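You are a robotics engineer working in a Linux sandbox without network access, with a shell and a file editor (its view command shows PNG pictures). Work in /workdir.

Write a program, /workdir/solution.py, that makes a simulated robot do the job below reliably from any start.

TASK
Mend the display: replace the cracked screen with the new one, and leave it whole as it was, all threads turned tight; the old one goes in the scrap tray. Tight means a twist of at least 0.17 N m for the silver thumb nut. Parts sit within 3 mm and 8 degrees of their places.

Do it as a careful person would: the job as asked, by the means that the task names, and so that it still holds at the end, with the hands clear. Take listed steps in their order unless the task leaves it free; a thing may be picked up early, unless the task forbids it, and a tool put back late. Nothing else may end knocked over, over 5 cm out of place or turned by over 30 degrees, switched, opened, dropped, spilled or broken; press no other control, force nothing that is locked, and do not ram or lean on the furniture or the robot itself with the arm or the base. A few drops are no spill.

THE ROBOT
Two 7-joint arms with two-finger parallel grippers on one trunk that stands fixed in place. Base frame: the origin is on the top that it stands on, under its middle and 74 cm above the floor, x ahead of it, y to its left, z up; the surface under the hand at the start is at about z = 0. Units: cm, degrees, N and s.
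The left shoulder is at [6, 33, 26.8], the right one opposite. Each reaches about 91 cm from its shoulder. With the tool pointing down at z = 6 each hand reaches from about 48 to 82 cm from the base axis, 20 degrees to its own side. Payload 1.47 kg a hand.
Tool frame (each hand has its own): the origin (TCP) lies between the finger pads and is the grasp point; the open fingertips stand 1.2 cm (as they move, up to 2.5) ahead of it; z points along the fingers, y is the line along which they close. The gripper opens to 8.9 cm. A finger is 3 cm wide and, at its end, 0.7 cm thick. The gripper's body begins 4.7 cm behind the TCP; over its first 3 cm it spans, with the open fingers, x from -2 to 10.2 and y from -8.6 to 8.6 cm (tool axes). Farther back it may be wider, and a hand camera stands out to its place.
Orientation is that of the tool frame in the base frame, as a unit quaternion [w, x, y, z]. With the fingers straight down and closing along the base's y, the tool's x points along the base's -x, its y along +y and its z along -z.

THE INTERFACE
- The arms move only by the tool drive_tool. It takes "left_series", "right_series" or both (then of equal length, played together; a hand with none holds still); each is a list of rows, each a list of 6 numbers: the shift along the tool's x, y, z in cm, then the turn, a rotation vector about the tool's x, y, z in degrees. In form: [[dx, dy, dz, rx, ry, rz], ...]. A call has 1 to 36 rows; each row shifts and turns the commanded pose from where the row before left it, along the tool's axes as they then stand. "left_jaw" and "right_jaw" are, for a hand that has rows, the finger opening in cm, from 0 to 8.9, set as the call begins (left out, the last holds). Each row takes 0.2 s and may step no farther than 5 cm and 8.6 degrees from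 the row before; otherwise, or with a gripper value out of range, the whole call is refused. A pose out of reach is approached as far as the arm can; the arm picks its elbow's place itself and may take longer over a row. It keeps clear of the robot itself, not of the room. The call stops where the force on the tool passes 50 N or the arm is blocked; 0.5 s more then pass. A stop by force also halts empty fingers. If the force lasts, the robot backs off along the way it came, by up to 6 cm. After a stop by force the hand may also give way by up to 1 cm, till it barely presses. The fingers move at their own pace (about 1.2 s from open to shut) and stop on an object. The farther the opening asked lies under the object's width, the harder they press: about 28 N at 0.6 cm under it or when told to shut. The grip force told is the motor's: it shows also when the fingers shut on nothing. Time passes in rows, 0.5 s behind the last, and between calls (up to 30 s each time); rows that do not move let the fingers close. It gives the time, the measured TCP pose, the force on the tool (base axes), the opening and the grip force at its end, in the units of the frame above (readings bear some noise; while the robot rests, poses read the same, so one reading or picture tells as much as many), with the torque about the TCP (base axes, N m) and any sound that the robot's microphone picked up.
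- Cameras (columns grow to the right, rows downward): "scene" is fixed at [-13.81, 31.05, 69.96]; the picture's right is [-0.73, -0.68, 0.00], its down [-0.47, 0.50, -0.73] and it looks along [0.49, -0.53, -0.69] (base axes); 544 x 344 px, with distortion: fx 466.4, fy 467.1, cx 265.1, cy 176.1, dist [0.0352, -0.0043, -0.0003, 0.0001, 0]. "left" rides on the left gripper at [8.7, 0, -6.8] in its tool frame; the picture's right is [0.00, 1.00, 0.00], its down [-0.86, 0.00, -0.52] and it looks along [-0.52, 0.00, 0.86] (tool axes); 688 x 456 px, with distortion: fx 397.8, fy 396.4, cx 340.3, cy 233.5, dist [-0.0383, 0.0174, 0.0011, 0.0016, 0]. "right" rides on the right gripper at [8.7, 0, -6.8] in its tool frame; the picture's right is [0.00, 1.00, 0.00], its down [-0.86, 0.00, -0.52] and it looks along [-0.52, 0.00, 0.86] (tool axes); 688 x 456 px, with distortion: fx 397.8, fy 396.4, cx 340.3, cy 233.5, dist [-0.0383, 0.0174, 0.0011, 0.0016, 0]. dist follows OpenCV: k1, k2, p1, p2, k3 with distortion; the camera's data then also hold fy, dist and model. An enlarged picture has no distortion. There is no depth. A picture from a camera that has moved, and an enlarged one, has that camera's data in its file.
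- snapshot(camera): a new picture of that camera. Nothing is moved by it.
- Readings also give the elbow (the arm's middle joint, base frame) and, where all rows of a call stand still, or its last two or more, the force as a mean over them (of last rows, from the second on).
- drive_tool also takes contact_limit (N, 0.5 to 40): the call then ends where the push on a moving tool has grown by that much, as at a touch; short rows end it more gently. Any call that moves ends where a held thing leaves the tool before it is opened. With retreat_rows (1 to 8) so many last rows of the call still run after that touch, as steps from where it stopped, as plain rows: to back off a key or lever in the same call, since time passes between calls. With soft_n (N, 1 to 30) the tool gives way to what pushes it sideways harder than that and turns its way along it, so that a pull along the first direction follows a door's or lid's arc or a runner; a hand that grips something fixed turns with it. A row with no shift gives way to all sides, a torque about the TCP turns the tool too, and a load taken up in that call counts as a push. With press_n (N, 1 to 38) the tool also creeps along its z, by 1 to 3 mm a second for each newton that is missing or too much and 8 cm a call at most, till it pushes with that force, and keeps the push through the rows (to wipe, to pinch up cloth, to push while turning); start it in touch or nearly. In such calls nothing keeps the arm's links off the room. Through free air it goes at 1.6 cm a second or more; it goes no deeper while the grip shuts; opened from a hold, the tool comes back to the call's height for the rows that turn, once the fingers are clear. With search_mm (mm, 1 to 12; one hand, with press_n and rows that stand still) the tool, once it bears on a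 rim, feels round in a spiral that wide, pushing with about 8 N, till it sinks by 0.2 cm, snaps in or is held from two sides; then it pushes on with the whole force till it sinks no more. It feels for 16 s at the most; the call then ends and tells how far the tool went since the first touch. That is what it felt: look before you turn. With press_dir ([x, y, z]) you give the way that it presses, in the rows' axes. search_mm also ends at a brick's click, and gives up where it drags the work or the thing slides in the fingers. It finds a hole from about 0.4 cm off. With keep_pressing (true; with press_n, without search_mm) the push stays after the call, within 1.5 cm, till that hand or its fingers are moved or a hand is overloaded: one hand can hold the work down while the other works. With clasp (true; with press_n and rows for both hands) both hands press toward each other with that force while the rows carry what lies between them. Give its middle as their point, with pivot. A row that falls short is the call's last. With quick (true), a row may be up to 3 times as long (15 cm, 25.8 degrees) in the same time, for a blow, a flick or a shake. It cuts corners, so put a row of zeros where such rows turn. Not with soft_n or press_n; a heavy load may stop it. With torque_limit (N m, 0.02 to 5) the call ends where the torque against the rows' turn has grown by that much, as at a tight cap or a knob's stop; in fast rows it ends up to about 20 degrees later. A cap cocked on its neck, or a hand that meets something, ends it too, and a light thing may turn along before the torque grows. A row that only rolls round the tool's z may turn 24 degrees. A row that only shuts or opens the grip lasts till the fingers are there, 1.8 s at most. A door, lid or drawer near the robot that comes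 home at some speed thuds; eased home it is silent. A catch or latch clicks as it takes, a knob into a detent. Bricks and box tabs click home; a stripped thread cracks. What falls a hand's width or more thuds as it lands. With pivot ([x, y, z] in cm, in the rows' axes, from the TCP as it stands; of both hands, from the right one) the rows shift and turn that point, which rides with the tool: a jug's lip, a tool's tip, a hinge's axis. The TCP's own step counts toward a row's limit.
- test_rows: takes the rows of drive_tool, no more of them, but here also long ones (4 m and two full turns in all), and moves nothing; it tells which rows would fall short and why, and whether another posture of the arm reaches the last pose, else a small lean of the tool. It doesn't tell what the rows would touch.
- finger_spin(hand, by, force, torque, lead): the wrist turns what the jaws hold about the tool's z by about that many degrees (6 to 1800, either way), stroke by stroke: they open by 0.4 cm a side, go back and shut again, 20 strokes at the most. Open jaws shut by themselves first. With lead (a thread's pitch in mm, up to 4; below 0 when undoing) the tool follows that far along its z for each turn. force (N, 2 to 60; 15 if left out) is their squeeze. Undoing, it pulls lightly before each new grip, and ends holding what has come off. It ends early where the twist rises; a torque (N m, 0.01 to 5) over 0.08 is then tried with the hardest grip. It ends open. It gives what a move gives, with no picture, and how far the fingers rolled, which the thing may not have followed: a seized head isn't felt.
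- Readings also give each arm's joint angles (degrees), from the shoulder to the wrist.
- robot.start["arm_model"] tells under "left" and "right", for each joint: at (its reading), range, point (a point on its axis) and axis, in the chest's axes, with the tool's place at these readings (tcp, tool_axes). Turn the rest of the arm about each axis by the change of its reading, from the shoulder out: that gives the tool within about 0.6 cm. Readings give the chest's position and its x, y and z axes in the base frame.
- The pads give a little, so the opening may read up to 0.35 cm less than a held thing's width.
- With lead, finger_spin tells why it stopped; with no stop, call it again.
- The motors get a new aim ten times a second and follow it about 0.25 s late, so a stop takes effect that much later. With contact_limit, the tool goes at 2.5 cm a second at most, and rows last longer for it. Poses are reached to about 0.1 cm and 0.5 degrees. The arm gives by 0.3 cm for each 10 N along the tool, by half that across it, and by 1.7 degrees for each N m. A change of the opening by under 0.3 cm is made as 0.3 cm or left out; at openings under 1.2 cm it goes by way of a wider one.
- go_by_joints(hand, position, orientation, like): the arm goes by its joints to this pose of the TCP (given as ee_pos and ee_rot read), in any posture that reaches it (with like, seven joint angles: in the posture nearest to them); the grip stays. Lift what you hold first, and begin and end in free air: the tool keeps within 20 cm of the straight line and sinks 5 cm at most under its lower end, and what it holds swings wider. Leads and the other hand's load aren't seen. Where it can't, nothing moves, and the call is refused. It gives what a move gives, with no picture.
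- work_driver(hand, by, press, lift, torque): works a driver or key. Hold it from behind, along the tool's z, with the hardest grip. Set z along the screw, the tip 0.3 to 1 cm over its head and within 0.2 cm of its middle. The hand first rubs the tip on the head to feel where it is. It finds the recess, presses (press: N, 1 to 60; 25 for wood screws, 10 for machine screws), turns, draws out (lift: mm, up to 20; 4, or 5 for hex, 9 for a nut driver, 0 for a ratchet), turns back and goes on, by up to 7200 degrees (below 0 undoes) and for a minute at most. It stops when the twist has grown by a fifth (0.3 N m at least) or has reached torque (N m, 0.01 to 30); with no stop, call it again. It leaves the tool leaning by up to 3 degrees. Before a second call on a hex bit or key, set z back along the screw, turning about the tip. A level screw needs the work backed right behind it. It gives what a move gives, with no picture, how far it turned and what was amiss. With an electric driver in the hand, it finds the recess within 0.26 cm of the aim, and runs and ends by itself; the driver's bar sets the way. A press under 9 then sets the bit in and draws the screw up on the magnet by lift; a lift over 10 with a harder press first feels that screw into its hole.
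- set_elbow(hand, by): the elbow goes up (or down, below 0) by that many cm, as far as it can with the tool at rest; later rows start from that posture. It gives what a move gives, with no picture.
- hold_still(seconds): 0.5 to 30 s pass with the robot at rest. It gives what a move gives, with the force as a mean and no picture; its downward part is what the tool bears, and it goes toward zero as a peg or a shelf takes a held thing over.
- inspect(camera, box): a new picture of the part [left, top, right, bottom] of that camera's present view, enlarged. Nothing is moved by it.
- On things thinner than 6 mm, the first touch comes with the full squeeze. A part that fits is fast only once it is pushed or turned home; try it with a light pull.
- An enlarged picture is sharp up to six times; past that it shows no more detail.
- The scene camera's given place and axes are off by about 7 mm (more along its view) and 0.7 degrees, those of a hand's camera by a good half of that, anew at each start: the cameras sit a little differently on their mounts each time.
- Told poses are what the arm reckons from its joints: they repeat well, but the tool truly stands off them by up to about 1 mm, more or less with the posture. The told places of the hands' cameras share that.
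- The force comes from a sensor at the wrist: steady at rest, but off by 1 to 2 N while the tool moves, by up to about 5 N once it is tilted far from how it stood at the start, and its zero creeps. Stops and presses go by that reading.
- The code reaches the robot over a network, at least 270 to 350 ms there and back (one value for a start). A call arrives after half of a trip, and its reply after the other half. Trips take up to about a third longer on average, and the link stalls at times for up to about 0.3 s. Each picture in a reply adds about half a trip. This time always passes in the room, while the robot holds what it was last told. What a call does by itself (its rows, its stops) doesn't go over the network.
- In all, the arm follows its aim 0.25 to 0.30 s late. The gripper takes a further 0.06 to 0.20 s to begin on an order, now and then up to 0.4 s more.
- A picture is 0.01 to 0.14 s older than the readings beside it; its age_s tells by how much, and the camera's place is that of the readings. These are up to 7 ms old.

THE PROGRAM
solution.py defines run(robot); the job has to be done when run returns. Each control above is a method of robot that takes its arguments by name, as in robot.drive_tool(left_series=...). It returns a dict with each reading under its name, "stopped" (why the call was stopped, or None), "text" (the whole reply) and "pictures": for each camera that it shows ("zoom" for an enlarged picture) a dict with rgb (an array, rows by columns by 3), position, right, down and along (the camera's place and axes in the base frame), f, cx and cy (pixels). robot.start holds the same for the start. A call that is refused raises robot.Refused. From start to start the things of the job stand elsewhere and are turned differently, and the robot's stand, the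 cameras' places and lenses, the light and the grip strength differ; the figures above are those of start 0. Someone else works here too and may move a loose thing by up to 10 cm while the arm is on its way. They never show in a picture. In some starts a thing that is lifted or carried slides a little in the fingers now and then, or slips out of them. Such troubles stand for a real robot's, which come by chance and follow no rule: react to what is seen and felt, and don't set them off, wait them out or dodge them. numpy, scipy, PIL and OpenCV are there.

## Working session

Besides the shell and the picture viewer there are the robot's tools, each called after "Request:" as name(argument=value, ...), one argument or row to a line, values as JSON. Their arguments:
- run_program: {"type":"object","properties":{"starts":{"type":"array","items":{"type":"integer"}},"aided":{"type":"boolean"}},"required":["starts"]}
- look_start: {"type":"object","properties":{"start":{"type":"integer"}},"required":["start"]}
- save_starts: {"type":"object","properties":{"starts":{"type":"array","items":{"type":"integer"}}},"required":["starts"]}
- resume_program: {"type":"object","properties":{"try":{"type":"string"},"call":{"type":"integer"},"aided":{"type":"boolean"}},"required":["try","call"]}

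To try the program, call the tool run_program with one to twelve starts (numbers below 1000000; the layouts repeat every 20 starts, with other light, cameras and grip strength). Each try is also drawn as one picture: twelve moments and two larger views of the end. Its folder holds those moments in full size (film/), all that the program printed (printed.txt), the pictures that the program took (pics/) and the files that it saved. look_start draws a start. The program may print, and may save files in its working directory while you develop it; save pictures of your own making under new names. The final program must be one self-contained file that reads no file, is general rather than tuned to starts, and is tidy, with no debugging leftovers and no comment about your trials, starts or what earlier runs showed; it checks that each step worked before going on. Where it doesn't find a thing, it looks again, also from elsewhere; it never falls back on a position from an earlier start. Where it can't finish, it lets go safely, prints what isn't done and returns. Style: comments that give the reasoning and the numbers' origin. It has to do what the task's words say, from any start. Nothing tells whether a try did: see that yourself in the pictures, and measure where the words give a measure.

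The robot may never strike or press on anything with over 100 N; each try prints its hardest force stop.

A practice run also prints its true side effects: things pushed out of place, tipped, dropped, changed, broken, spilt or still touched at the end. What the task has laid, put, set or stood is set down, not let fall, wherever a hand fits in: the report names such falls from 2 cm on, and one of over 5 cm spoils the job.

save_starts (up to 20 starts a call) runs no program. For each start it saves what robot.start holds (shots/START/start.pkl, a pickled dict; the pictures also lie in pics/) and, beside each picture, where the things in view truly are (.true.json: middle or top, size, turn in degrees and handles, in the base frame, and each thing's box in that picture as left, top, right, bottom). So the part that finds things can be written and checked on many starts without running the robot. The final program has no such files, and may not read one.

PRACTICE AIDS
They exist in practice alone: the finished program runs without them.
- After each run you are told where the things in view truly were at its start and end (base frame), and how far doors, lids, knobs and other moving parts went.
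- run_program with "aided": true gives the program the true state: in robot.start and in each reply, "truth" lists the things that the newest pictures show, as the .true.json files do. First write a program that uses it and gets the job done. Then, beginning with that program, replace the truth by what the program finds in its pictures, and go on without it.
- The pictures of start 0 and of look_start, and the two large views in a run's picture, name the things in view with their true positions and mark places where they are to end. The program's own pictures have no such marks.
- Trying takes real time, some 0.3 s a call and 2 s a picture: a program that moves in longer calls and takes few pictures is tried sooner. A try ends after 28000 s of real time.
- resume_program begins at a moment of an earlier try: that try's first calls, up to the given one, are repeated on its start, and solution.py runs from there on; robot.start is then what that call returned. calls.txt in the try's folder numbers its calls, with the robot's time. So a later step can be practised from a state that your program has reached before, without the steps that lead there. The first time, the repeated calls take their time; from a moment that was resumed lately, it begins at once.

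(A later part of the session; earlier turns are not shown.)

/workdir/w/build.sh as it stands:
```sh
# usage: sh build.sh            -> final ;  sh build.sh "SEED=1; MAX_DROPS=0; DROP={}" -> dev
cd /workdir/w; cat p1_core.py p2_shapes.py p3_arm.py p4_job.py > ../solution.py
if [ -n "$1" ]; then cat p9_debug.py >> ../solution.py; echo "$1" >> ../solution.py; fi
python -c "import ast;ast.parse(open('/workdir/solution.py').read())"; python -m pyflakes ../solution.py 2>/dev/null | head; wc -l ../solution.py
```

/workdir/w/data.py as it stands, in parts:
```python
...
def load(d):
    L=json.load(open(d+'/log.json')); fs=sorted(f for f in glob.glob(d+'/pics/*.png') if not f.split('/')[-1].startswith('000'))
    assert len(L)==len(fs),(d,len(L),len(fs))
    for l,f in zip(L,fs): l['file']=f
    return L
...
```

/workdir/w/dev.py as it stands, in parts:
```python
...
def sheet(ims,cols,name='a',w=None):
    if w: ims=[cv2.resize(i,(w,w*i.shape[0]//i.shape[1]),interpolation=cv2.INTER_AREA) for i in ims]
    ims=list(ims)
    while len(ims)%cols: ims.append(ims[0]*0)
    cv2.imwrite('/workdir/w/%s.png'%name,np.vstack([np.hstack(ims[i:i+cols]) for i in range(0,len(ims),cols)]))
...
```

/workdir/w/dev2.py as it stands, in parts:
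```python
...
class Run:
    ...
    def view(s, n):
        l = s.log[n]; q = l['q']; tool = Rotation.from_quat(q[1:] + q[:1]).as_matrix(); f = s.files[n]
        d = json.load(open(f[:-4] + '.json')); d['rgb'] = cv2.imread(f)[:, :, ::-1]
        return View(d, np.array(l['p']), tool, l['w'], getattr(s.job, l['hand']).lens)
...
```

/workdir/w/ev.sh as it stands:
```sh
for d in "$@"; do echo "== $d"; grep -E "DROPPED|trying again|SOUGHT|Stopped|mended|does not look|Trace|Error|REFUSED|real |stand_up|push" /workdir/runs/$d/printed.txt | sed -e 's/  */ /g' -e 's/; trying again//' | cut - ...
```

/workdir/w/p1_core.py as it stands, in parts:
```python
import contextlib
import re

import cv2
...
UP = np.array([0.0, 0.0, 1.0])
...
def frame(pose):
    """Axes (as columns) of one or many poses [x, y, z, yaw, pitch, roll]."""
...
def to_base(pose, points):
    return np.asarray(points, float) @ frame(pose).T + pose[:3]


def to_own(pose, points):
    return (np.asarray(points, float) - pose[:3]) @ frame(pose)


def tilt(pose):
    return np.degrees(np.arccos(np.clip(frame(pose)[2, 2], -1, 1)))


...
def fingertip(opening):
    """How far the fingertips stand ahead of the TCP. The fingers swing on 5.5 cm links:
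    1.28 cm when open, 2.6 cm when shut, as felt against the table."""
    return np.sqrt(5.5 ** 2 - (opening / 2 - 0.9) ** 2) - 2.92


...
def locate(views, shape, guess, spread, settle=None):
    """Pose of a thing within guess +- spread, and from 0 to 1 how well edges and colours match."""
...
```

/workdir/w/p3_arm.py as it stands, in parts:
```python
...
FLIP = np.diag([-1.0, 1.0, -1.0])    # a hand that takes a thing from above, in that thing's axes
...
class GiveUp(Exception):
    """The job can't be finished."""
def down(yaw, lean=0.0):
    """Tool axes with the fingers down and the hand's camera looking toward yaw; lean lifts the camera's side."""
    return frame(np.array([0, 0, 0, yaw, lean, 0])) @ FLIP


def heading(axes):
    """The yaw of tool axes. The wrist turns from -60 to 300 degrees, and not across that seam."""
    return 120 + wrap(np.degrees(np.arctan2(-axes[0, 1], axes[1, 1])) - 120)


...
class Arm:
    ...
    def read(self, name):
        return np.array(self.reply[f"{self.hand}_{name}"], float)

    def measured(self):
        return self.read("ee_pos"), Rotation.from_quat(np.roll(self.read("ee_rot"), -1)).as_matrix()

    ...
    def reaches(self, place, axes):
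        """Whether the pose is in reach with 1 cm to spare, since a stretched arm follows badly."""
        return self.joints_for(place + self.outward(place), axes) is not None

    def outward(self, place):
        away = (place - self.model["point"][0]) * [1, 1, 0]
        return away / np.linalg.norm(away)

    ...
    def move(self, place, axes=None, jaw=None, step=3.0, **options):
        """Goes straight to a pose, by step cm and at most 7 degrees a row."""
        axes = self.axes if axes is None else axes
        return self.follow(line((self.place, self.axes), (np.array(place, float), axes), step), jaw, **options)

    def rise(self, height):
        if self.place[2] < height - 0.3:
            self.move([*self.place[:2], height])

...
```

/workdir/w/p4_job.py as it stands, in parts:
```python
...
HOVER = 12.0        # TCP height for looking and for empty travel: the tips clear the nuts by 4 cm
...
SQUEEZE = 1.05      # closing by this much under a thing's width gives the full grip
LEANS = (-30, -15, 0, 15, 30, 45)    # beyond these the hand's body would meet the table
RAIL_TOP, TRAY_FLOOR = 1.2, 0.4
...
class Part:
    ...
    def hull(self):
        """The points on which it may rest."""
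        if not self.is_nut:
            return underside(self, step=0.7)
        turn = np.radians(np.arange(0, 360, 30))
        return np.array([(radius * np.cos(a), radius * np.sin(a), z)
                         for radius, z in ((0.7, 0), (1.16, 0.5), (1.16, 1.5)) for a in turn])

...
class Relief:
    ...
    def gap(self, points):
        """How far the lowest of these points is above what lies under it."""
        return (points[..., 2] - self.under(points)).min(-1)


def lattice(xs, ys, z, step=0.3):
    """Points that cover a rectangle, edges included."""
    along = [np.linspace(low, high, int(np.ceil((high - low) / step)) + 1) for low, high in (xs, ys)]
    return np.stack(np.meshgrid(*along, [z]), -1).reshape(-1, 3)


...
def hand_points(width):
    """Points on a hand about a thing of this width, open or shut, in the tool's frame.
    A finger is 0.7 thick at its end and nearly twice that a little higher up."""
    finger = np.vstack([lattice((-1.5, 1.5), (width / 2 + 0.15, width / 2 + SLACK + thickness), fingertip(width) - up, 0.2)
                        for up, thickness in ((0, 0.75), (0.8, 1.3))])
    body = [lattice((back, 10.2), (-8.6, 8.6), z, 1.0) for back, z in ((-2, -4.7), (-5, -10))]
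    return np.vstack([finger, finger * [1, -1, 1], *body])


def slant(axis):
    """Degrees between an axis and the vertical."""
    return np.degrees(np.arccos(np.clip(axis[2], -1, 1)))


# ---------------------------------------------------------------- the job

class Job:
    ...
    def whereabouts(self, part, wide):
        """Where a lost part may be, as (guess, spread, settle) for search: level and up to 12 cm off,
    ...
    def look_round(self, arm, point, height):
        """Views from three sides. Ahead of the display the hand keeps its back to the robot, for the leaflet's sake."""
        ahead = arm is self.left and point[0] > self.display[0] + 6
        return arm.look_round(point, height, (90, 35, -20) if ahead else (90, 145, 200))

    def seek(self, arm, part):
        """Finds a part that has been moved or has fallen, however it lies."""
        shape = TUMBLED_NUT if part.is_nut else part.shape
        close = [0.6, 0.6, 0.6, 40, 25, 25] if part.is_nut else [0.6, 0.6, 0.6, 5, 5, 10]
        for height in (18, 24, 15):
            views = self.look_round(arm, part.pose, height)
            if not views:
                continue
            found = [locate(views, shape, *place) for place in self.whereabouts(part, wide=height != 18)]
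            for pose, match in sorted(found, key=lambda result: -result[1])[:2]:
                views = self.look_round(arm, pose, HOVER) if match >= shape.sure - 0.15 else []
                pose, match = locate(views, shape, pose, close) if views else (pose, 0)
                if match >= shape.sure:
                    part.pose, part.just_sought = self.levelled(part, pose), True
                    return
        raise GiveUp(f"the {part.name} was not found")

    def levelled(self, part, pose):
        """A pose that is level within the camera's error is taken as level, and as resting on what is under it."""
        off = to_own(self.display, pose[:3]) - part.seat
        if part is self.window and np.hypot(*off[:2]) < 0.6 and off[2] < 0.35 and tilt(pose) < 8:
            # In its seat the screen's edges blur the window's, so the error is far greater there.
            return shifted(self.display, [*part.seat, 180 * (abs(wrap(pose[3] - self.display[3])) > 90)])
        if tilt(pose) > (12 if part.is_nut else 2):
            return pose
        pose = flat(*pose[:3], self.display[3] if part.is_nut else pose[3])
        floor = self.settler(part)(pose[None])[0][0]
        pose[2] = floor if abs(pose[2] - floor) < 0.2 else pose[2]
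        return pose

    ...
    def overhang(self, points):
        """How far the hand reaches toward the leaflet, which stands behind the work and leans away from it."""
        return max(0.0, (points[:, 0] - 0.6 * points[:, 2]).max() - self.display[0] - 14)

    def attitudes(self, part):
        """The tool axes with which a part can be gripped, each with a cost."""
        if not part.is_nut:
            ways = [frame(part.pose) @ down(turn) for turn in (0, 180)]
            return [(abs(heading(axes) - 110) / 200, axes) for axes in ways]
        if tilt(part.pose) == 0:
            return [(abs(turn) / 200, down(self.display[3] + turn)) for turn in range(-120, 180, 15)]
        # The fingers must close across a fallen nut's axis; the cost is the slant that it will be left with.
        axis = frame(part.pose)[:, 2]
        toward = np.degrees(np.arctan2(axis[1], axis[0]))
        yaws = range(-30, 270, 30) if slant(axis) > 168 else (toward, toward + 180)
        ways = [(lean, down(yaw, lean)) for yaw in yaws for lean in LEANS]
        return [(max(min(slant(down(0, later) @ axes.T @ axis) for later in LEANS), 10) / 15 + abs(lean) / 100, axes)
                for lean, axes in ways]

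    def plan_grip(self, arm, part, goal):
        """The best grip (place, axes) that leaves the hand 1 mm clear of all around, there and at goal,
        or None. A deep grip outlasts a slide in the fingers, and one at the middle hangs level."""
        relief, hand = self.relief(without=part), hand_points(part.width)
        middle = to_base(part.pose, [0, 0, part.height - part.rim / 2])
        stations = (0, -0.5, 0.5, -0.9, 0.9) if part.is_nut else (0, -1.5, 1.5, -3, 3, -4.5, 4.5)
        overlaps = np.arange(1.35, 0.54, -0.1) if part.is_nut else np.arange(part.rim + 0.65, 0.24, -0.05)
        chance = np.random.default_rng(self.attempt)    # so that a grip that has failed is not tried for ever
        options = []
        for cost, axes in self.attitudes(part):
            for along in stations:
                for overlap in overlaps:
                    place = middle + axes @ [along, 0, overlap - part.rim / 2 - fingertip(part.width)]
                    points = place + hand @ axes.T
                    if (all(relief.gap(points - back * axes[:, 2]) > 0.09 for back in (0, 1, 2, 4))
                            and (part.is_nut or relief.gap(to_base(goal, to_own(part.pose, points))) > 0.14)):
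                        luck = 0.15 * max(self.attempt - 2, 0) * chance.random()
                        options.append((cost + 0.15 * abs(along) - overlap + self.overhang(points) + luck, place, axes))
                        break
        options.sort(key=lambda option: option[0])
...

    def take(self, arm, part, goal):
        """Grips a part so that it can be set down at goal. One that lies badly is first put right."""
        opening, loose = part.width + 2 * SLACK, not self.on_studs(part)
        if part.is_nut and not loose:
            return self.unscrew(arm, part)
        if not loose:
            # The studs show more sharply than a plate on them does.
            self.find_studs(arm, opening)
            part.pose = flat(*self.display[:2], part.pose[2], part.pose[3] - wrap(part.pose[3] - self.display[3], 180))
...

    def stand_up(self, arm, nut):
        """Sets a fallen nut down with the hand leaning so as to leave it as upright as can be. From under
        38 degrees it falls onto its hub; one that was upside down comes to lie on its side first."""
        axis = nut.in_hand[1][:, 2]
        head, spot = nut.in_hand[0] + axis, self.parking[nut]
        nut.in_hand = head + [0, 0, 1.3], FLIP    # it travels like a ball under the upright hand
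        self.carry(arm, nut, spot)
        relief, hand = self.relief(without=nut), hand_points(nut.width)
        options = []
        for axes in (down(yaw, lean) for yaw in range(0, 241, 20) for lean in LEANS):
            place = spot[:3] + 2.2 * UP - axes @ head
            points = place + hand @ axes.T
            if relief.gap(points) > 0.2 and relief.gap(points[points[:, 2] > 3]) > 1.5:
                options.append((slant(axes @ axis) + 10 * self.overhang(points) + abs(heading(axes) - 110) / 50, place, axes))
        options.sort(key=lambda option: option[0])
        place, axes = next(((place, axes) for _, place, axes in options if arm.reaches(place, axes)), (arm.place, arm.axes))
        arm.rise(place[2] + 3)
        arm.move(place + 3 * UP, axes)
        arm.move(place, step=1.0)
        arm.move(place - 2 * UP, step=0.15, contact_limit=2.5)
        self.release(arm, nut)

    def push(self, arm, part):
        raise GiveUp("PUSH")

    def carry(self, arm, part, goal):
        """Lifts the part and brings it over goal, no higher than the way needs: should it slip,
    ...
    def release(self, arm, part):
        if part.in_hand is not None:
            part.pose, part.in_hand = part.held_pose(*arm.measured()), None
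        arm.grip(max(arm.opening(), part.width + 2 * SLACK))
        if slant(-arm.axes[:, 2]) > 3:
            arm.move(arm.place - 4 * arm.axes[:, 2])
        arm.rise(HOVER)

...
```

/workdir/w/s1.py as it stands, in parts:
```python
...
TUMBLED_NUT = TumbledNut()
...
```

```bash
cd /workdir/w; python - <<'E'
s=open('p4_job.py').read()
def rep(a,b):
    global s
    assert s.count(a)==1,(s.count(a),a); s=s.replace(a,b)
rep('LEANS = (-30, -15, 0, 15, 30, 45)    # beyond','LEANS = (-30, -20, -10, 0, 15, 30, 45, 60)    # beyond')
rep('''    body = [lattice((back, 10.2), (-8.6, 8.6), z, 1.0) for back, z in ((-2, -4.7), (-5, -10))]
    return np.vstack([finger, finger * [1, -1, 1], *body])
''','''    body = [lattice((back, 10.2), (-8.6, 8.6), z, 1.0) for back, z in ((-2, -4.7), (-5, -10))]
    wrist = lattice((-12.5, 12.5), (-6, 6), -24.7, 2.0)    # it is 5 cm thick and cranked by 7.6 cm
    return np.vstack([finger, finger * [1, -1, 1], *body, wrist])
''')
rep('''# ---------------------------------------------------------------- the job
''','''def landing_cost(nut, place, axes, lean):
    """How badly a fallen nut, gripped with the tool at this pose, would land when set down with that lean:
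    by the slant that it is left with, and by how far it falls if a finger meets the table first."""
    turn = down(0, lean) @ axes.T
    lowest = ((to_base(nut.pose, nut.hull()) - place) @ turn[2]).min()
    finger = min(down(0, lean)[2] @ [x, 0, fingertip(nut.width)] for x in (-1.5, 1.5))
    return max(slant(turn @ frame(nut.pose)[:, 2]), 10) / 10 + 3 * max(lowest - finger, 0)


# ---------------------------------------------------------------- the job
''')
a=s.index('    def seek(self'); b=s.index('    def levelled(')
s=s[:a]+'''    def seek(self, arm, part):
        """Finds a part that has been moved or has fallen, however it lies: first from high up, then from close by.
        A match that is only just sure stands unless a wider search finds a better one."""
        shape = TUMBLED_NUT if part.is_nut else part.shape
        close = [0.6, 0.6, 0.6, 40, 25, 25] if part.is_nut else [0.6, 0.6, 0.6, 5, 5, 10]
        results = [(part.pose, 0.0)]
        for height, wide in ((18, False), (24, True), (15, True)):
            views = self.look_round(arm, part.pose, height)
            found = [locate(views, shape, *place) for place in self.whereabouts(part, wide)] if views else []
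            for pose, match in sorted(found, key=lambda result: -result[1])[:2]:
                views = self.look_round(arm, pose, HOVER) if match >= shape.sure - 0.15 else []
                # From afar it is hard to tell on which side of a nut's head its hub is.
                guesses = [pose, np.r_[to_base(pose, [0, 0, 2]), pose[3:] + [0, 0, 180]]][:1 + part.is_nut]
                results += [locate(views, shape, guess, close) for guess in guesses if views]
                pose, match = max(results, key=lambda result: result[1])
                if match >= shape.sure + 0.12:
                    break
            pose, match = max(results, key=lambda result: result[1])
            if match >= shape.sure + 0.12 * (not wide):
                part.pose, part.just_sought = self.levelled(part, pose), True
                return
        raise GiveUp(f"the {part.name} was not found")

'''+s[b:]
a=s.index('    def attitudes(self'); b=s.index('    def take(self')
s=s[:a]+'''    def attitudes(self, part):
        """The tool axes with which a part can be gripped."""
        if not part.is_nut:
            return [frame(part.pose) @ down(turn) for turn in (0, 180)]
        if tilt(part.pose) == 0:
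            return [down(self.display[3] + turn) for turn in range(-120, 180, 15)]
        # The fingers must close across a fallen nut's axis.
        axis = frame(part.pose)[:, 2]
        toward = np.degrees(np.arctan2(axis[1], axis[0]))
        yaws = range(-30, 270, 30) if slant(axis) > 168 else (toward, toward + 180)
        return [down(yaw, lean) for yaw in yaws for lean in LEANS[:-1]]

    def plan_grip(self, arm, part, goal):
        """The best grip (place, axes) that leaves the hand 1 mm clear of all around, there and at goal,
        or None. A deep grip outlasts a slide in the fingers, and one at the middle hangs level."""
        relief, hand = self.relief(without=part), hand_points(part.width)
        middle = to_base(part.pose, [0, 0, part.height - part.rim / 2])
        stations = (0, -0.4, 0.4, -0.9, 0.9) if part.is_nut else (0, -1.5, 1.5, -3, 3, -4.5, 4.5)
        overlaps = np.arange(1.35, 0.34, -0.1) if part.is_nut else np.arange(part.rim + 0.65, 0.24, -0.05)
        chance = np.random.default_rng(self.attempt)    # so that a grip that has failed is not tried for ever
        options = []
        for axes, along in itertools.product(self.attitudes(part), stations):
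            for overlap in overlaps:
                place = middle + axes @ [along, 0, overlap - part.rim / 2 - fingertip(part.width)]
                points = place + hand @ axes.T
                if (all(relief.gap(points - back * axes[:, 2]) > 0.09 for back in (0, 1, 2, 4))
                        and (part.is_nut or relief.gap(to_base(goal, to_own(part.pose, points))) > 0.14)):
                    cost = 0.15 * abs(along) - overlap + abs(heading(axes) - self.display[3]) / 200 + self.overhang(points)
                    if part.is_nut and tilt(part.pose) > 0:
                        cost += min(landing_cost(part, place, axes, lean) for lean in LEANS)
                    options.append((cost + 0.15 * max(self.attempt - 2, 0) * chance.random(), place, axes))
        return arm.cheapest(options)

'''+s[b:]
a=s.index('    def stand_up(self'); b=s.index('    def push(self')
s=s[:a]+'''    def stand_up(self, arm, nut):
        """Sets a fallen nut down with the hand leaning so as to leave it as upright as can be. From under
        38 degrees it falls onto its hub; one that was upside down comes to lie on its side first."""
        costs = {lean: landing_cost(nut, *arm.measured(), lean) for lean in LEANS}
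        head, spot = nut.in_hand[0] + nut.in_hand[1][:, 2], self.parking[nut]
        nut.in_hand = head + [0, 0, 1.3], FLIP    # it travels like a ball under the upright hand
        self.carry(arm, nut, spot)
        relief, hand = self.relief(without=nut), hand_points(nut.width)
        options = []
        for yaw, lean in itertools.product(range(0, 241, 20), LEANS):
            axes = down(yaw, lean)
            place = spot[:3] + 2.2 * UP - axes @ head
            points = place + hand @ axes.T
            if relief.gap(points) > 0.2 and relief.gap(points[points[:, 2] > 3]) > 1.5:
                options.append((costs[lean] + self.overhang(points) + abs(yaw - 110) / 500, place, axes))
        place, axes = arm.cheapest(options) or (arm.place, arm.axes)
        arm.rise(place[2] + 3)
        arm.move(place + 3 * UP, axes)
        arm.move(place, step=1.0)
        arm.move(place - 2 * UP, step=0.15, contact_limit=2.5)
        self.release(arm, nut)

'''+s[b:]
open('p4_job.py','w').write(s)
s=open('p3_arm.py').read()
rep('''    def outward(self''','''    def cheapest(self, options):
        """Of options (cost, place, axes), the pose of the cheapest that is in reach, or None."""
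        poses = (option[1:] for option in sorted(options, key=lambda option: option[0]))
        return next((pose for pose in itertools.islice(poses, 300) if self.reaches(*pose)), None)

    def outward(self''')
open('p3_arm.py','w').write(s)
s=open('p1_core.py').read()
rep('import re\n','import itertools\nimport re\n')
open('p1_core.py','w').write(s)
E
python resume.py 028_start16 3 "
job.seek(arm, part)
old = Job.release
def rel(s, arm, part):
    arm.look(); print([t for t in TRUTH[0] if 'nut' in t['name']][:1]); old(s, arm, part)
Job.release = rel
job.persist(job.lay, arm, part, job.parking[part])"
```

```text
1527 ../solution.py
resume 028_start16 188 second nut
```

Request:
resume_program(
  try="028_start16",
  call=188,
  aided=true,
)

```text
start 16: the program ran to its end; ended at 659 s after 104 calls; force stops 0; side effects: none; picture: runs/034_start16/film.png
truly, at the start (base frame, cm): new screen middle [20.5, 5.5, 1.6], turned -87.0 degrees; clear cover window middle [23.0, -14.0, 3.2], turned -90.0 degrees; black front bezel middle [23.0, -14.0, 3.8], turned -90.0 degrees; silver thumb nut middle [23.0, -8.4, 4.9], turned -90.0 degrees; silver thumb nut middle [23.0, -19.6, 4.9], turned -90.0 degrees; cracked screen middle [23.0, -14.0, 2.6], turned -90.0 degrees; scrap tray top [26.5, -34.0, 0.4], turned -90.0 degrees; display leaflet middle [52.3, -17.4, 13.3], turned -82.0 degrees; scrap tray middle [26.5, -34.0, 1.1], turned -90.0 degrees; panel back case middle [23.0, -14.0, 2.9], turned -90.0 degrees; black stop cap middle [36.5, 22.5, 0.9], turned -90.0 degrees; yellow die spring middle [30.5, 22.5, 1.9], turned -90.0 degrees
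truly, at the end (base frame, cm): new screen middle [20.5, 5.5, 1.6], turned -87.0 degrees; clear cover window middle [23.0, -14.0, 3.2], turned -90.0 degrees; black front bezel middle [23.0, -14.0, 3.8], turned -90.0 degrees; silver thumb nut middle [31.1, -8.5, 0.8], turned 121.0 degrees; silver thumb nut middle [31.0, -19.9, 0.8], turned -125.0 degrees; cracked screen middle [23.0, -14.0, 2.6], turned -90.0 degrees; scrap tray top [26.5, -34.0, 0.4], turned -90.0 degrees; panel back case middle [23.0, -14.0, 2.9], turned -90.0 degrees; display leaflet middle [52.3, -17.4, 13.3], turned -82.0 degrees; scrap tray middle [26.5, -34.0, 1.1], turned -90.0 degrees; black stop cap middle [36.5, 22.5, 0.9], turned -90.0 degrees
                                                                                                                                                                                                                                                                                                                                                                                                                                                                                                                                                                                                                                                                                                                                                                                                                                                                                                                                                                                                                                                                                                                                                                                                                                                                                                                                                                                                                                                                                                                                                                                                                                                                                                                                 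                                                                                                                                                                                                                                                                                                                                                                                                                                                                                                                                                                                                                                                                                                                                                                                                                                                                 .
```

```bash
cd /workdir/runs; grep -v "seek T" 034_start16/printed.txt | cut -c1-200 | head -40
```

```text
  t479 c206 SOUGHT second nut EST [30.6  -8.54  0.76] yaw 144 tilt 180 TRUE [30.6, -8.5, 0.8] yaw 159.0 tilt 180
  t494 c211 grip second nut [-0.36  0.    1.77] h0 l-20 F[ 0.3 -0.4 -0.6] w2.21
[{'name': 'silver thumb nut', 'centre': [31.0, -8.3, 1.2], 'size': [2.4, 2.4, 1.5], 'yaw': -146.0, 'tilt': 100, 'foot_top_z': [-0.4, 2.9]}]
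      release at [30.63 -6.15  2.61] h100 l60 stopped in row 9 (left hand): the force on the tool changed by as much as was asked; the commanded pose now lies on the row's line, as far along as the to
  t515 c223 stand_up second nut 
second nut: it had fallen over; trying again
[{'name': 'silver thumb nut', 'centre': [31.0, -8.1, 1.1], 'size': [2.4, 2.4, 1.5], 'yaw': -170.0, 'tilt': 90, 'foot_top_z': [-0.5, 2.7]}]
  t556 c242 SOUGHT second nut EST [30.99 -8.13  1.14] yaw 10 tilt 90 TRUE [31.0, -8.1, 1.1] yaw -170.0 tilt 90
  t572 c247 grip second nut [-1.96 -0.    1.7 ] h100 l-0 F[-0.1 -0.9 -0.3] w2.21
[{'name': 'silver thumb nut', 'centre': [31.0, -8.4, 1.0], 'size': [2.4, 2.4, 1.5], 'yaw': 126.0, 'tilt': 30, 'foot_top_z': [-0.5, 2.4]}]
      release at [30.86 -7.47  2.92] h100 l60 stopped in row 9 (left hand): the force on the tool changed by as much as was asked; the commanded pose now lies on the row's line, as far along as the to
  t589 c258 stand_up second nut 
second nut: it had fallen over; trying again
[{'name': 'silver thumb nut', 'centre': [30.9, -7.9, 0.8], 'size': [2.4, 2.4, 1.5], 'yaw': 122.0, 'tilt': 0, 'foot_top_z': [0.0, 1.5]}]
  t630 c277 SOUGHT second nut EST [30.95 -7.94  0.75] yaw 90 tilt 0 TRUE [30.9, -7.9, 0.8] yaw 122.0 tilt 0
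    #22 recognise NUT [30.95 -7.94  0.   89.96  0.    0.  ] q1.00
    #23 recognise NUT [30.93 -7.92  0.   89.96  0.    0.  ] q1.00
  t647 c284 grip second nut [-0.03  0.    2.72] h90 l0 F[ 0.3 -0.3 -0.1] w2.31
  t655 c288 lower second nut 0.00
[{'name': 'silver thumb nut', 'centre': [31.1, -8.5, 0.8], 'size': [2.4, 2.4, 1.5], 'yaw': 121.0, 'tilt': 0, 'foot_top_z': [0.0, 1.5]}]
    #25 recognise NUT [31.1  -8.51  0.   89.84  0.    0.  ] q1.00
  t658 c292 lay second nut 
                                                                                                                                                                                                        
```

```bash
cd /workdir/w; sh build.sh "SEED=2; MAX_DROPS=2; DROP={'bezel':0.4,'window':0.4,'screen':0.4}"
```

```text
1527 ../solution.py
```

Request:
run_program(
  starts=[0,7,8,17,19,2,3,4],
  aided=true,
)

```text
start 0: the program ran to its end; ended at 706 s after 270 calls; force stops 0; side effects: none; picture: runs/035_start0/film.png
truly, at the start (base frame, cm): new screen middle [25.5, 5.5, 1.6], turned -87.0 degrees; clear cover window middle [28.0, -14.0, 3.2], turned -90.0 degrees; black front bezel middle [28.0, -14.0, 3.8], turned -90.0 degrees; silver thumb nut middle [28.0, -8.4, 4.9], turned -90.0 degrees; silver thumb nut middle [28.0, -19.6, 4.9], turned -90.0 degrees; cracked screen middle [28.0, -14.0, 2.6], turned -90.0 degrees; scrap tray top [31.5, -34.0, 0.4], turned -90.0 degrees; scrap tray middle [31.5, -34.0, 1.1], turned -90.0 degrees; panel back case middle [28.0, -14.0, 2.9], turned -90.0 degrees; display leaflet middle [59.6, -19.3, 13.3], turned -95.0 degrees; yellow die spring middle [35.5, 22.5, 1.9], turned -90.0 degrees; black stop cap middle [41.5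, 22.5, 0.9], turned -90.0 degrees; black stop cap middle [41.5, 29.0, 0.9], turned -90.0 degrees
truly, at the end (base frame, cm): new screen middle [27.9, -14.0, 2.6], turned -90.0 degrees; clear cover window middle [31.4, -6.3, 2.0], turned -62.0 degrees; black front bezel middle [40.5, 5.5, 1.6], turned -90.0 degrees; silver thumb nut middle [37.1, -7.8, 0.8], turned 21.0 degrees; silver thumb nut middle [35.9, -19.6, 0.8], turned 23.0 degrees; cracked screen middle [31.5, -33.0, 0.8], turned 0.0 degrees; scrap tray top [31.5, -34.0, 0.4], turned -90.0 degrees; panel back case middle [27.9, -14.0, 2.9], turned -90.0 degrees; scrap tray middle [31.5, -34.0, 1.1], turned -90.0 degrees; display leaflet middle [59.6, -19.3, 13.3], turned -95.0 degrees; black stop cap middle [41.5, 22.5, 0.9], turned -90.0 degrees
                                                                                                                                                                                                                                                                                                                                                                                                                                                                                                                                                                                                                                                                                                                                                                                                                                                                                                                                                                                                                                                                                                                                                                                                                                                                                                                                                                                                                                                                                                                                                                                                                                     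                                                                                                                                                                                                                                                                                                                                                                                                                                                                                                                                                                                                                                                                                                                                                                                                                                                                                                                                                             .

start 7: the program ran to its end; ended at 984 s after 395 calls; force stops 0; side effects: none; picture: runs/035_start7/film.png
truly, at the start (base frame, cm): new screen middle [20.5, 5.5, 1.6], turned -87.0 degrees; clear cover window middle [23.0, -14.0, 3.2], turned -90.0 degrees; black front bezel middle [23.0, -14.0, 3.8], turned -90.0 degrees; silver thumb nut middle [23.0, -8.4, 4.9], turned -90.0 degrees; silver thumb nut middle [23.0, -19.6, 4.9], turned -90.0 degrees; cracked screen middle [23.0, -14.0, 2.6], turned -90.0 degrees; scrap tray top [26.5, -34.0, 0.4], turned -90.0 degrees; display leaflet middle [53.8, -12.3, 13.3], turned -81.0 degrees; scrap tray middle [26.5, -34.0, 1.1], turned -90.0 degrees; panel back case middle [23.0, -14.0, 2.9], turned -90.0 degrees; black stop cap middle [36.5, 22.5, 0.9], turned -90.0 degrees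; yellow die spring middle [30.5, 22.5, 1.9], turned -90.0 degrees; pilot punch middle [23.9, 20.6, 1.8], turned -90.0 degrees
truly, at the end (base frame, cm): new screen middle [23.0, -14.1, 2.6], turned -90.0 degrees; clear cover window middle [22.9, -14.1, 3.2], turned -91.0 degrees; black front bezel middle [22.9, -14.1, 3.8], turned -90.0 degrees; silver thumb nut middle [23.0, -8.4, 4.9], turned -39.0 degrees; silver thumb nut middle [23.0, -19.6, 4.9], turned -8.0 degrees; cracked screen middle [26.8, -34.1, 0.8], turned 1.0 degrees; scrap tray top [26.5, -34.0, 0.4], turned -90.0 degrees; display leaflet middle [53.8, -12.3, 13.3], turned -81.0 degrees; panel back case middle [23.0, -14.0, 2.9], turned -90.0 degrees; scrap tray middle [26.5, -34.0, 1.1], turned -90.0 degrees
                                                                                                                                                                                                                                                                                                                                                                                                                                                                                                                                                                                                                                                                                                                                                                                                                                                                                                                                                                                                                                                                                                                                                                                                                                                                                                                                                                                                                                                                                                                                                                                                                                                                   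                                                                                                                                                                                                                                                                                                                                                                                                                                                                                                                                                                                                                                                                                                                                                                                                                                                                                                                               .

start 8: the program ran to its end; ended at 681 s after 273 calls; force stops 0; side effects: none; picture: runs/035_start8/film.png
truly, at the start (base frame, cm): new screen middle [20.5, -4.5, 1.6], turned -87.0 degrees; clear cover window middle [23.0, -24.0, 3.2], turned -90.0 degrees; black front bezel middle [23.0, -24.0, 3.8], turned -90.0 degrees; silver thumb nut middle [23.0, -18.4, 4.9], turned -90.0 degrees; silver thumb nut middle [23.0, -29.6, 4.9], turned -90.0 degrees; cracked screen middle [23.0, -24.0, 2.6], turned -90.0 degrees; scrap tray top [26.5, -44.0, 0.4], turned -90.0 degrees; display leaflet middle [48.5, -12.4, 13.3], turned -93.0 degrees; black stop cap middle [36.5, 12.5, 0.9], turned -90.0 degrees; yellow die spring middle [30.5, 12.5, 1.9], turned -90.0 degrees; pilot punch middle [23.9, 10.6, 1.8], turned -90.0 degrees; scrap tray middle [26.5,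 -44.0, 1.1], turned -90.0 degrees; panel back case middle [23.0, -24.0, 2.9], turned -90.0 degrees; square punch middle [23.9, 14.6, 1.8], turned -90.0 degrees; black stop cap middle [36.5, 19.0, 0.9], turned -90.0 degrees; yellow die spring middle [30.5, 19.0, 1.9], turned -90.0 degrees
truly, at the end (base frame, cm): new screen middle [28.4, -19.4, 1.5], turned -90.0 degrees; clear cover window middle [27.9, -4.6, 1.4], turned -90.0 degrees; black front bezel middle [35.5, -4.6, 1.6], turned -90.0 degrees; silver thumb nut middle [32.1, -18.1, 1.0], turned -11.0 degrees; silver thumb nut middle [25.5, -35.0, 0.8], turned -67.0 degrees; cracked screen middle [26.8, -44.1, 0.8], turned 0.0 degrees; scrap tray top [26.5, -44.0, 0.4], turned -90.0 degrees; panel back case middle [23.0, -23.9, 2.9], turned -90.0 degrees; scrap tray middle [26.5, -44.0, 1.1], turned -90.0 degrees; display leaflet middle [48.7, -12.4, 13.3], turned -94.0 degrees; pilot punch middle [23.9, 10.6, 1.8], turned -90.0 degrees; steel dowel middle [18.9, 12.6, 2.0], turned -90.0 degrees; yellow die spring middle [30.5, 12.5, 1.9], turned -90.0 degrees; square punch middle [23.9, 14.6, 1.8], turned -90.0 degrees; black stop cap middle [36.5, 12.5, 0.9], turned -90.0 degrees
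                                                                                                                                                                                                                                                                                                                                                                                                                                                                                                                                                                                                                                                                                                                                                                                                                                                                                                                                                                                                                                                                                                                                                                                                                                                                                                                                                                                                                                                                                                                                                                                                                                                                                                                                                                                                                                                                                                                                                                                                                                                                                                                                                                                                                                                                                                                                                                                                                                                                                                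                                                                                                  .

start 17: the program ran to its end; ended at 894 s after 333 calls; force stops 0; side effects: none; picture: runs/035_start17/film.png
truly, at the start (base frame, cm): new screen middle [20.5, 5.5, 1.6], turned -87.0 degrees; clear cover window middle [23.0, -14.0, 3.2], turned -90.0 degrees; black front bezel middle [23.0, -14.0, 3.8], turned -90.0 degrees; silver thumb nut middle [23.0, -8.4, 4.9], turned -90.0 degrees; silver thumb nut middle [23.0, -19.6, 4.9], turned -90.0 degrees; cracked screen middle [23.0, -14.0, 2.6], turned -90.0 degrees; scrap tray top [26.5, -34.0, 0.4], turned -90.0 degrees; scrap tray middle [26.5, -34.0, 1.1], turned -90.0 degrees; display leaflet middle [49.4, -23.3, 13.3], turned -95.0 degrees; panel back case middle [23.0, -14.0, 2.9], turned -90.0 degrees; black stop cap middle [36.5, 22.5, 0.9], turned -90.0 degrees; yellow die spring middle [30.5, 22.5, 1.9], turned -90.0 degrees
truly, at the end (base frame, cm): new screen middle [22.9, -14.1, 2.6], turned -90.0 degrees; clear cover window middle [26.9, -11.0, 2.0], turned -90.0 degrees; black front bezel middle [35.5, 5.4, 1.6], turned -91.0 degrees; silver thumb nut middle [31.0, -8.6, 0.8], turned 22.0 degrees; silver thumb nut middle [30.9, -19.7, 0.8], turned 22.0 degrees; cracked screen middle [26.5, -34.0, 0.8], turned 1.0 degrees; scrap tray top [26.5, -34.0, 0.4], turned -90.0 degrees; panel back case middle [22.9, -14.0, 2.9], turned -90.0 degrees; scrap tray middle [26.5, -34.0, 1.1], turned -90.0 degrees; display leaflet middle [49.4, -23.3, 13.3], turned -95.0 degrees
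                                                                                                                                                                                                                                                                                                                                                                                                                                                                                                                                                                                                                                                                                                                                                                                                                                                                                                                                                                                                                                                                                                                                                                                                                                                                                                                                                                                                                                                                                                                                                                                                                                                                                                                                                                                                                                                                                                                                                                                                                                                                                                                                                                                                                                                                                                                                                                                                                                                                                                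                                                                                                  .

start 19: the program ran to its end; ended at 890 s after 379 calls; force stops 0; side effects: none; picture: runs/035_start19/film.png
truly, at the start (base frame, cm): new screen middle [20.5, 5.5, 1.6], turned -87.0 degrees; clear cover window middle [23.0, -14.0, 3.2], turned -90.0 degrees; black front bezel middle [23.0, -14.0, 3.8], turned -90.0 degrees; silver thumb nut middle [23.0, -8.4, 4.9], turned -90.0 degrees; silver thumb nut middle [23.0, -19.6, 4.9], turned -90.0 degrees; cracked screen middle [23.0, -14.0, 2.6], turned -90.0 degrees; scrap tray top [26.5, -34.0, 0.4], turned -90.0 degrees; scrap tray middle [26.5, -34.0, 1.1], turned -90.0 degrees; display leaflet middle [53.8, -24.3, 13.3], turned -97.0 degrees; panel back case middle [23.0, -14.0, 2.9], turned -90.0 degrees; black stop cap middle [36.5, 22.5, 0.9], turned -90.0 degrees; yellow die spring middle [30.5, 22.5, 1.9], turned -90.0 degrees
truly, at the end (base frame, cm): new screen middle [23.0, -13.9, 2.6], turned -91.0 degrees; clear cover window middle [23.0, -13.9, 3.2], turned -90.0 degrees; black front bezel middle [23.1, -14.0, 3.8], turned -91.0 degrees; silver thumb nut middle [23.1, -8.4, 4.9], turned -9.0 degrees; silver thumb nut middle [23.0, -19.6, 4.9], turned -7.0 degrees; cracked screen middle [27.1, -33.7, 0.8], turned 0.0 degrees; scrap tray top [26.5, -34.0, 0.4], turned -90.0 degrees; display leaflet middle [53.8, -24.3, 13.3], turned -97.0 degrees; panel back case middle [23.0, -14.0, 2.9], turned -90.0 degrees; scrap tray middle [26.5, -34.0, 1.1], turned -90.0 degrees
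                                                                                                                                                                                                                                                                                                                                                                                                                                                                                                                                                                                                                                                                                                                                                                                                                                                                                                                                                                                                                                                                                                                                                                                                                                                                                                                                                                                                                                                                                                                                                                                                                                                                                                                                                                                                                                                                                                                                                                                                                                                                                                                                                                                                                                                                                                                                                                                                                                                                                                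                                                                                                  .

start 2: the program ran to its end; ended at 899 s after 318 calls; force stops 0; side effects: none; picture: runs/035_start2/film.png
truly, at the start (base frame, cm): new screen middle [25.5, 0.5, 1.6], turned -87.0 degrees; clear cover window middle [28.0, -19.0, 3.2], turned -90.0 degrees; black front bezel middle [28.0, -19.0, 3.8], turned -90.0 degrees; silver thumb nut middle [28.0, -13.4, 4.9], turned -90.0 degrees; silver thumb nut middle [28.0, -24.6, 4.9], turned -90.0 degrees; cracked screen middle [28.0, -19.0, 2.6], turned -90.0 degrees; scrap tray top [31.5, -39.0, 0.4], turned -90.0 degrees; display leaflet middle [56.4, -24.3, 13.3], turned -87.0 degrees; scrap tray middle [31.5, -39.0, 1.1], turned -90.0 degrees; black stop cap middle [41.5, 17.5, 0.9], turned -90.0 degrees; panel back case middle [28.0, -19.0, 2.9], turned -90.0 degrees; yellow die spring middle [35.5, 17.5, 1.9], turned -90.0 degrees; pilot punch middle [28.9, 15.6, 1.8], turned -90.0 degrees; black stop cap middle [41.5, 24.0, 0.9], turned -90.0 degrees
truly, at the end (base frame, cm): new screen middle [25.5, 0.5, 1.6], turned -87.0 degrees; clear cover window middle [24.6, -16.5, 2.3], turned -90.0 degrees; black front bezel middle [40.5, 0.6, 1.6], turned -90.0 degrees; silver thumb nut middle [35.9, -13.3, 0.8], turned 23.0 degrees; silver thumb nut middle [31.5, -30.1, 0.8], turned 22.0 degrees; cracked screen middle [28.1, -19.1, 2.6], turned -90.0 degrees; scrap tray top [31.5, -39.0, 0.4], turned -90.0 degrees; panel back case middle [28.0, -19.0, 2.9], turned -90.0 degrees; scrap tray middle [31.5, -39.0, 1.1], turned -90.0 degrees; display leaflet middle [56.4, -24.3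, 13.3], turned -87.0 degrees; pilot punch middle [28.9, 15.6, 1.8], turned -90.0 degrees; steel dowel middle [23.9, 17.6, 2.0], turned -90.0 degrees; yellow die spring middle [35.5, 17.5, 1.9], turned -90.0 degrees; black stop cap middle [41.5, 17.5, 0.9], turned -90.0 degrees
                                                                                                                                                                                                                                                                                                                                                                                                                                                                                                                                                                                                                                                                                                                                                                                                                                                                                                                                                                                                                                                                                                                                                                                                                                                                                                                                                                                                                                                                                                                                                                                                                                                                                                                                                                                                                                                                                                                                                                                                                                                                                                                                                                                                         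                                                                                                                                                                                                                                                                                                                                                                                         .

start 3: the program ran to its end; ended at 1049 s after 433 calls; force stops 0; side effects: none; picture: runs/035_start3/film.png
truly, at the start (base frame, cm): new screen middle [20.5, 5.5, 1.6], turned -87.0 degrees; clear cover window middle [23.0, -14.0, 3.2], turned -90.0 degrees; black front bezel middle [23.0, -14.0, 3.8], turned -90.0 degrees; silver thumb nut middle [23.0, -8.4, 4.9], turned -90.0 degrees; silver thumb nut middle [23.0, -19.6, 4.9], turned -90.0 degrees; cracked screen middle [23.0, -14.0, 2.6], turned -90.0 degrees; scrap tray top [26.5, -34.0, 0.4], turned -90.0 degrees; display leaflet middle [54.0, -22.9, 13.3], turned -98.0 degrees; scrap tray middle [26.5, -34.0, 1.1], turned -90.0 degrees; panel back case middle [23.0, -14.0, 2.9], turned -90.0 degrees; black stop cap middle [36.5, 22.5, 0.9], turned -90.0 degrees; yellow die spring middle [30.5, 22.5, 1.9], turned -90.0 degrees; pilot punch middle [23.9, 20.6, 1.8], turned -90.0 degrees; black stop cap middle [36.5, 29.0, 0.9], turned -90.0 degrees; square punch middle [23.9, 24.6, 1.8], turned -90.0 degrees; yellow die spring middle [30.5, 29.0, 1.9], turned -90.0 degrees
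truly, at the end (base frame, cm): new screen middle [23.0, -14.1, 2.6], turned -90.0 degrees; clear cover window middle [23.0, -14.1, 3.2], turned -90.0 degrees; black front bezel middle [23.1, -14.1, 3.8], turned -90.0 degrees; silver thumb nut middle [23.1, -8.4, 4.9], turned -9.0 degrees; silver thumb nut middle [22.9, -19.6, 4.9], turned -10.0 degrees; cracked screen middle [26.9, -34.1, 0.8], turned 1.0 degrees; scrap tray top [26.5, -34.0, 0.4], turned -90.0 degrees; display leaflet middle [54.0, -22.9, 13.3], turned -98.0 degrees; panel back case middle [23.0, -14.0, 2.9], turned -91.0 degrees; scrap tray middle [26.5, -34.0, 1.1], turned -90.0 degrees
                                                                                                                                                                                                                                                                                                                                                                                                                                                                                                                                                                                                                                                                                                                                                                                                                                                                                                                                                                                                                                                                                                                                                                                                                                                                                                                                                                                                                                                                                                                                                                                                                                                                                                                                                                                                  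                                                                                                                                                                                                                                                                                                                                                                                                                                                                                                                                                                                                                                                                                                                                                                                                .

start 4: the program ran to its end; ended at 376 s after 138 calls; force stops 0; side effects: none; picture: runs/035_start4/film.png
truly, at the start (base frame, cm): new screen middle [20.5, 5.5, 1.6], turned -87.0 degrees; clear cover window middle [23.0, -14.0, 3.2], turned -90.0 degrees; black front bezel middle [23.0, -14.0, 3.8], turned -90.0 degrees; silver thumb nut middle [23.0, -8.4, 4.9], turned -90.0 degrees; silver thumb nut middle [23.0, -19.6, 4.9], turned -90.0 degrees; cracked screen middle [23.0, -14.0, 2.6], turned -90.0 degrees; scrap tray top [26.5, -34.0, 0.4], turned -90.0 degrees; display leaflet middle [55.3, -21.1, 13.3], turned -96.0 degrees; scrap tray middle [26.5, -34.0, 1.1], turned -90.0 degrees; panel back case middle [23.0, -14.0, 2.9], turned -90.0 degrees; black stop cap middle [36.5, 22.5, 0.9], turned -90.0 degrees; yellow die spring middle [30.5, 22.5, 1.9], turned -90.0 degrees; pilot punch middle [23.9, 20.6, 1.8], turned -90.0 degrees; black stop cap middle [36.5,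 29.0, 0.9], turned -90.0 degrees; square punch middle [23.9, 24.6, 1.8], turned -90.0 degrees; yellow die spring middle [30.5, 29.0, 1.9], turned -90.0 degrees
truly, at the end (base frame, cm): new screen middle [20.5, 5.5, 1.6], turned -87.0 degrees; clear cover window middle [26.3, 3.3, 1.4], turned -90.0 degrees; black front bezel middle [35.6, 5.5, 1.6], turned -90.0 degrees; silver thumb nut middle [31.0, -8.4, 0.8], turned 22.0 degrees; silver thumb nut middle [31.0, -19.5, 0.8], turned 22.0 degrees; cracked screen middle [23.0, -13.9, 2.6], turned -90.0 degrees; scrap tray top [26.5, -34.0, 0.4], turned -90.0 degrees; pilot punch middle [23.9, 20.6, 1.8], turned -90.0 degrees; panel back case middle [23.0, -13.9, 2.9], turned -90.0 degrees; black stop cap middle [36.5, 22.5, 0.9], turned -90.0 degrees; display leaflet middle [55.3, -21.1, 13.3], turned -96.0 degrees; scrap tray middle [26.5, -34.0, 1.1], turned -90.0 degrees
                                                                                                                                                                                                                                                                                                                                                                                                                                                                                                                                                                                                                                                                                                                                                                                                                                                                                                                                                                                                                                                                                                                                                                                                                                                                                                                                                                                                                                                                                                           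                                                                                                                                                                                                                                                                                                                                                                                                                                                                                                                                                                                                                                                                                                                                                                                                                                                                                                                                                                                                                                                                                       .
```

```bash
cd /workdir/runs; sh ../w/ev.sh 035_start*; grep -h " weight " 035_start*/printed.txt | awk '{printf "%s ", $2}' | cut -c1-400
```

```text
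== 035_start0
 DROPPED window at [27.88 -3.27 6.4 90.24 0. 0. ]
window: dropped on purpose
 t445 c187 SOUGHT window EST [28.52 -1.07 1.98] yaw 97 tilt 10 TRUE [28.6, -1.1, 2.0] yaw -83.0 tilt 10
 DROPPED window at [28.31 -5.74 6.4 94.71 0. 0. ]
window: dropped on purpose
 t700 c269 SOUGHT window EST [28.15 -8.3 6.59] yaw 95 tilt 0 TRUE [31.4, -6.3, 2.0] yaw -62.0 tilt 41
Stopped: the window was not found. Not done: fit the new screen, the window and the bezel; put on the nuts and tighten them.
real 905 robot 706
== 035_start17
 DROPPED bezel at [22.88 -6.91 6.4 89.61 0. 0. ]
bezel: dropped on purpose
 t331 c122 SOUGHT bezel EST [23.17 -6.18 3.57] yaw 89 tilt 10 TRUE [23.2, -6.1, 3.6] yaw -91.0 tilt 10
 DROPPED window at [22.88 -9.59 6.4 89.52 0. 0. ]
window: dropped on purpose
 t628 c244 SOUGHT window EST [ 22.84 -14.08 3.2 ] yaw 90 tilt 0 TRUE [27.1, -10.2, 2.0] yaw -88.0 tilt 40
window: the fingers did not close on it
window: the arm fell short of its aim
 t803 c303 SOUGHT window EST [ 22.84 -14.1 3.2 ] yaw 90 tilt 0 TRUE [27.0, -10.3, 2.0] yaw -90.0 tilt 40
window: the fingers did not close on it
 t881 c329 SOUGHT window EST [ 26.82 -11.08 2. ] yaw 90 tilt 42 TRUE [26.9, -11.0, 2.0] yaw -90.0 tilt 41
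Stopped: PUSH. Not done: fit the new screen, the window and the bezel; put on the nuts and tighten them.
real 1053 robot 893
== 035_start19
 DROPPED cracked screen at [ 22.95 -21.55 6.4 89.88 0. 0. ]
cracked screen: dropped on purpose
 t384 c151 SOUGHT cracked screen EST [ 22.54 -26.17 2.6 ] yaw 94 tilt 0 TRUE [22.5, -26.3, 2.6] yaw -86.0 tilt 0
 DROPPED new screen at [23. -3.09 6.4 89.84 0. 0. ]
new screen: dropped on purpose
 t514 c206 SOUGHT new screen EST [18.1 -3.95 1.12] yaw 44 tilt 6 TRUE [18.1, -4.0, 1.1] yaw -136.0 tilt 6
The display is mended.
real 886 robot 889
== 035_start2
 DROPPED window at [ 27.84 -15.95 6.4 90.03 0. 0. ]
window: dropped on purpose
 t461 c171 SOUGHT window EST [ 27.84 -18.95 3.2 ] yaw 90 tilt 0 TRUE [23.6, -16.0, 1.9] yaw -90.0 tilt 39
window: the fingers did not close on it
 t642 c232 SOUGHT window EST [ 28.05 -18.91 3.2 ] yaw 92 tilt 0 TRUE [23.9, -16.2, 1.9] yaw -90.0 tilt 39
window: the fingers met something
 t818 c292 SOUGHT window EST [ 28.12 -18.96 3.2 ] yaw 92 tilt 0 TRUE [23.8, -16.2, 1.9] yaw -90.0 tilt 38
window: the arm fell short of its aim
window: the arm fell short of its aim
 t893 c317 SOUGHT window EST [ 24.49 -16.53 2.27] yaw 90 tilt 50 TRUE [24.6, -16.5, 2.3] yaw -90.0 tilt 50
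Stopped: PUSH. Not done: take off the nuts, the bezel and the window; put the cracked screen in the scrap tray; fit the new screen, the window and the
real 1101 robot 898
== 035_start3
 DROPPED new screen at [20.59 5.41 2. 92.7 -0.11 0. ]
new screen: dropped on purpose
 t421 c170 SOUGHT new screen EST [20.61 5.41 1.6 ] yaw 93 tilt 0 TRUE [20.5, 5.5, 1.6] yaw -87.0 tilt 0
 DROPPED new screen at [23.15 -6.98 6.4 89.73 0. 0. ]
new screen: dropped on purpose
 t551 c211 SOUGHT new screen EST [20.43 -1.61 1.99] yaw 95 tilt 6 TRUE [20.3, -1.5, 2.0] yaw -85.0 tilt 6
window: it is not where it was
 t662 c254 SOUGHT window EST [28.88 7.41 1.36] yaw 77 tilt 0 TRUE [28.8, 7.5, 1.4] yaw -103.0 tilt 0
second nut: it is not where it was
 t883 c353 SOUGHT second nut EST [31.25 -2.04 0.75] yaw 90 tilt 0 TRUE [31.1, -2.0, 0.8] yaw 23.0 tilt 0
The display is mended.
real 1140 robot 1048
== 035_start4
 DROPPED window at [26.13 3.32 3.38 89.54 0. 0. ]
window: dropped on purpose
 t368 c137 SOUGHT window EST [26.23 3.38 1.3 ] yaw 90 tilt 0 TRUE [26.3, 3.3, 1.4] yaw -90.0 tilt 0
Stopped: PUSH. Not done: take off the nuts, the bezel and the window; put the cracked screen in the scrap tray; fit the new screen, the window and the
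real 404 robot 376
== 035_start7
 DROPPED window at [22.87 -2.77 6.4 90.21 0. 0. ]
window: dropped on purpose
 t351 c132 SOUGHT window EST [25.58 -1.55 2.44] yaw 93 tilt 14 TRUE [25.6, -1.5, 2.4] yaw -87.0 tilt 14
 DROPPED window at [25.53 -1.56 4.01 93.24 6.17 12.89]
window: dropped on purpose
 t429 c159 SOUGHT window EST [25.4 -1.52 2.44] yaw 96 tilt 15 TRUE [25.5, -1.5, 2.4] yaw -84.0 tilt 15
new screen: it slipped out of the fingers
 t563 c217 SOUGHT new screen EST [22.34 1.17 1.6 ] yaw 90 tilt 11 TRUE [22.4, 1.2, 1.6] yaw -90.0 tilt 10
The display is mended.
real 1033 robot 984
== 035_start8
 DROPPED new screen at [21.08 -5.97 3.47 92.34 0. 0. ]
new screen: dropped on purpose
 t503 c209 SOUGHT new screen EST [21.08 -6.18 1.6 ] yaw 92 tilt 0 TRUE [21.1, -6.3, 1.6] yaw -88.0 tilt 0
 DROPPED new screen at [ 22.91 -17.89 6.4 90.09 0. 0. ]
new screen: dropped on purpose
 t590 c242 SOUGHT new screen EST [ 28.37 -19.25 1.53] yaw 90 tilt 25 TRUE [28.4, -19.4, 1.5] yaw -90.0 tilt 25
new screen: the fingers met something
 t668 c269 SOUGHT new screen EST [ 28.38 -19.25 1.51] yaw 90 tilt 25 TRUE [28.4, -19.4, 1.5] yaw -90.0 tilt 25
Stopped: PUSH. Not done: fit the new screen, the window and the bezel; put on the nuts and tighten them.
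real 841 robot 681
0.03 0.29 0.20 0.17 0.30 0.07 0.02 0.36 0.41 0.23 0.49 0.44 -0.03 -0.02 -0.01 -0.14 -0.19 -0.17 -0.03 0.25 0.31 0.27 0.27 0.31 0.33 0.52 0.58 0.34 0.76 0.74 -0.13 -0.26 -0.41 -0.62 -0.68 -0.61 0.08 0.28 0.54 0.06 0.26 0.05 0.06 0.18 0.47 -0.07 0.45 0.68 
```

```bash
cd /workdir/w; cat > st.py <<'E'
import json,sys
for r in sys.argv[1:]:
    print(r,[(i,s['call'],s['part']) for i,s in enumerate(json.load(open(f'/workdir/runs/{r}/log2.json'))['states'])])
E
python st.py 035_start4 035_start8 035_start17 035_start2 035_start0; cat > t13.py <<'E'
exec(open('/workdir/w/dev2.py').read())
ims=[]
for name,i,k in (('035_start4',0,3),('035_start8',2,3),('035_start17',1,0),('035_start17',1,2),('035_start0',1,0),('035_start0',1,1)):
    r=Run(name); n=r.states[i]['view']+k; ims.append(np.uint8(r.view(n).rgb[:,:,::-1]))
sheet(ims,3,w=520)
E
python t13.py
```

```text
035_start4 [(0, 122, 'window')]
035_start8 [(0, 194, 'new screen'), (1, 225, 'new screen'), (2, 253, 'new screen')]
035_start17 [(0, 110, 'bezel'), (1, 198, 'window'), (2, 256, 'window'), (3, 313, 'window')]
035_start2 [(0, 119, 'window'), (1, 179, 'window'), (2, 240, 'window'), (3, 302, 'window')]
035_start0 [(0, 169, 'window'), (1, 202, 'window')]
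```

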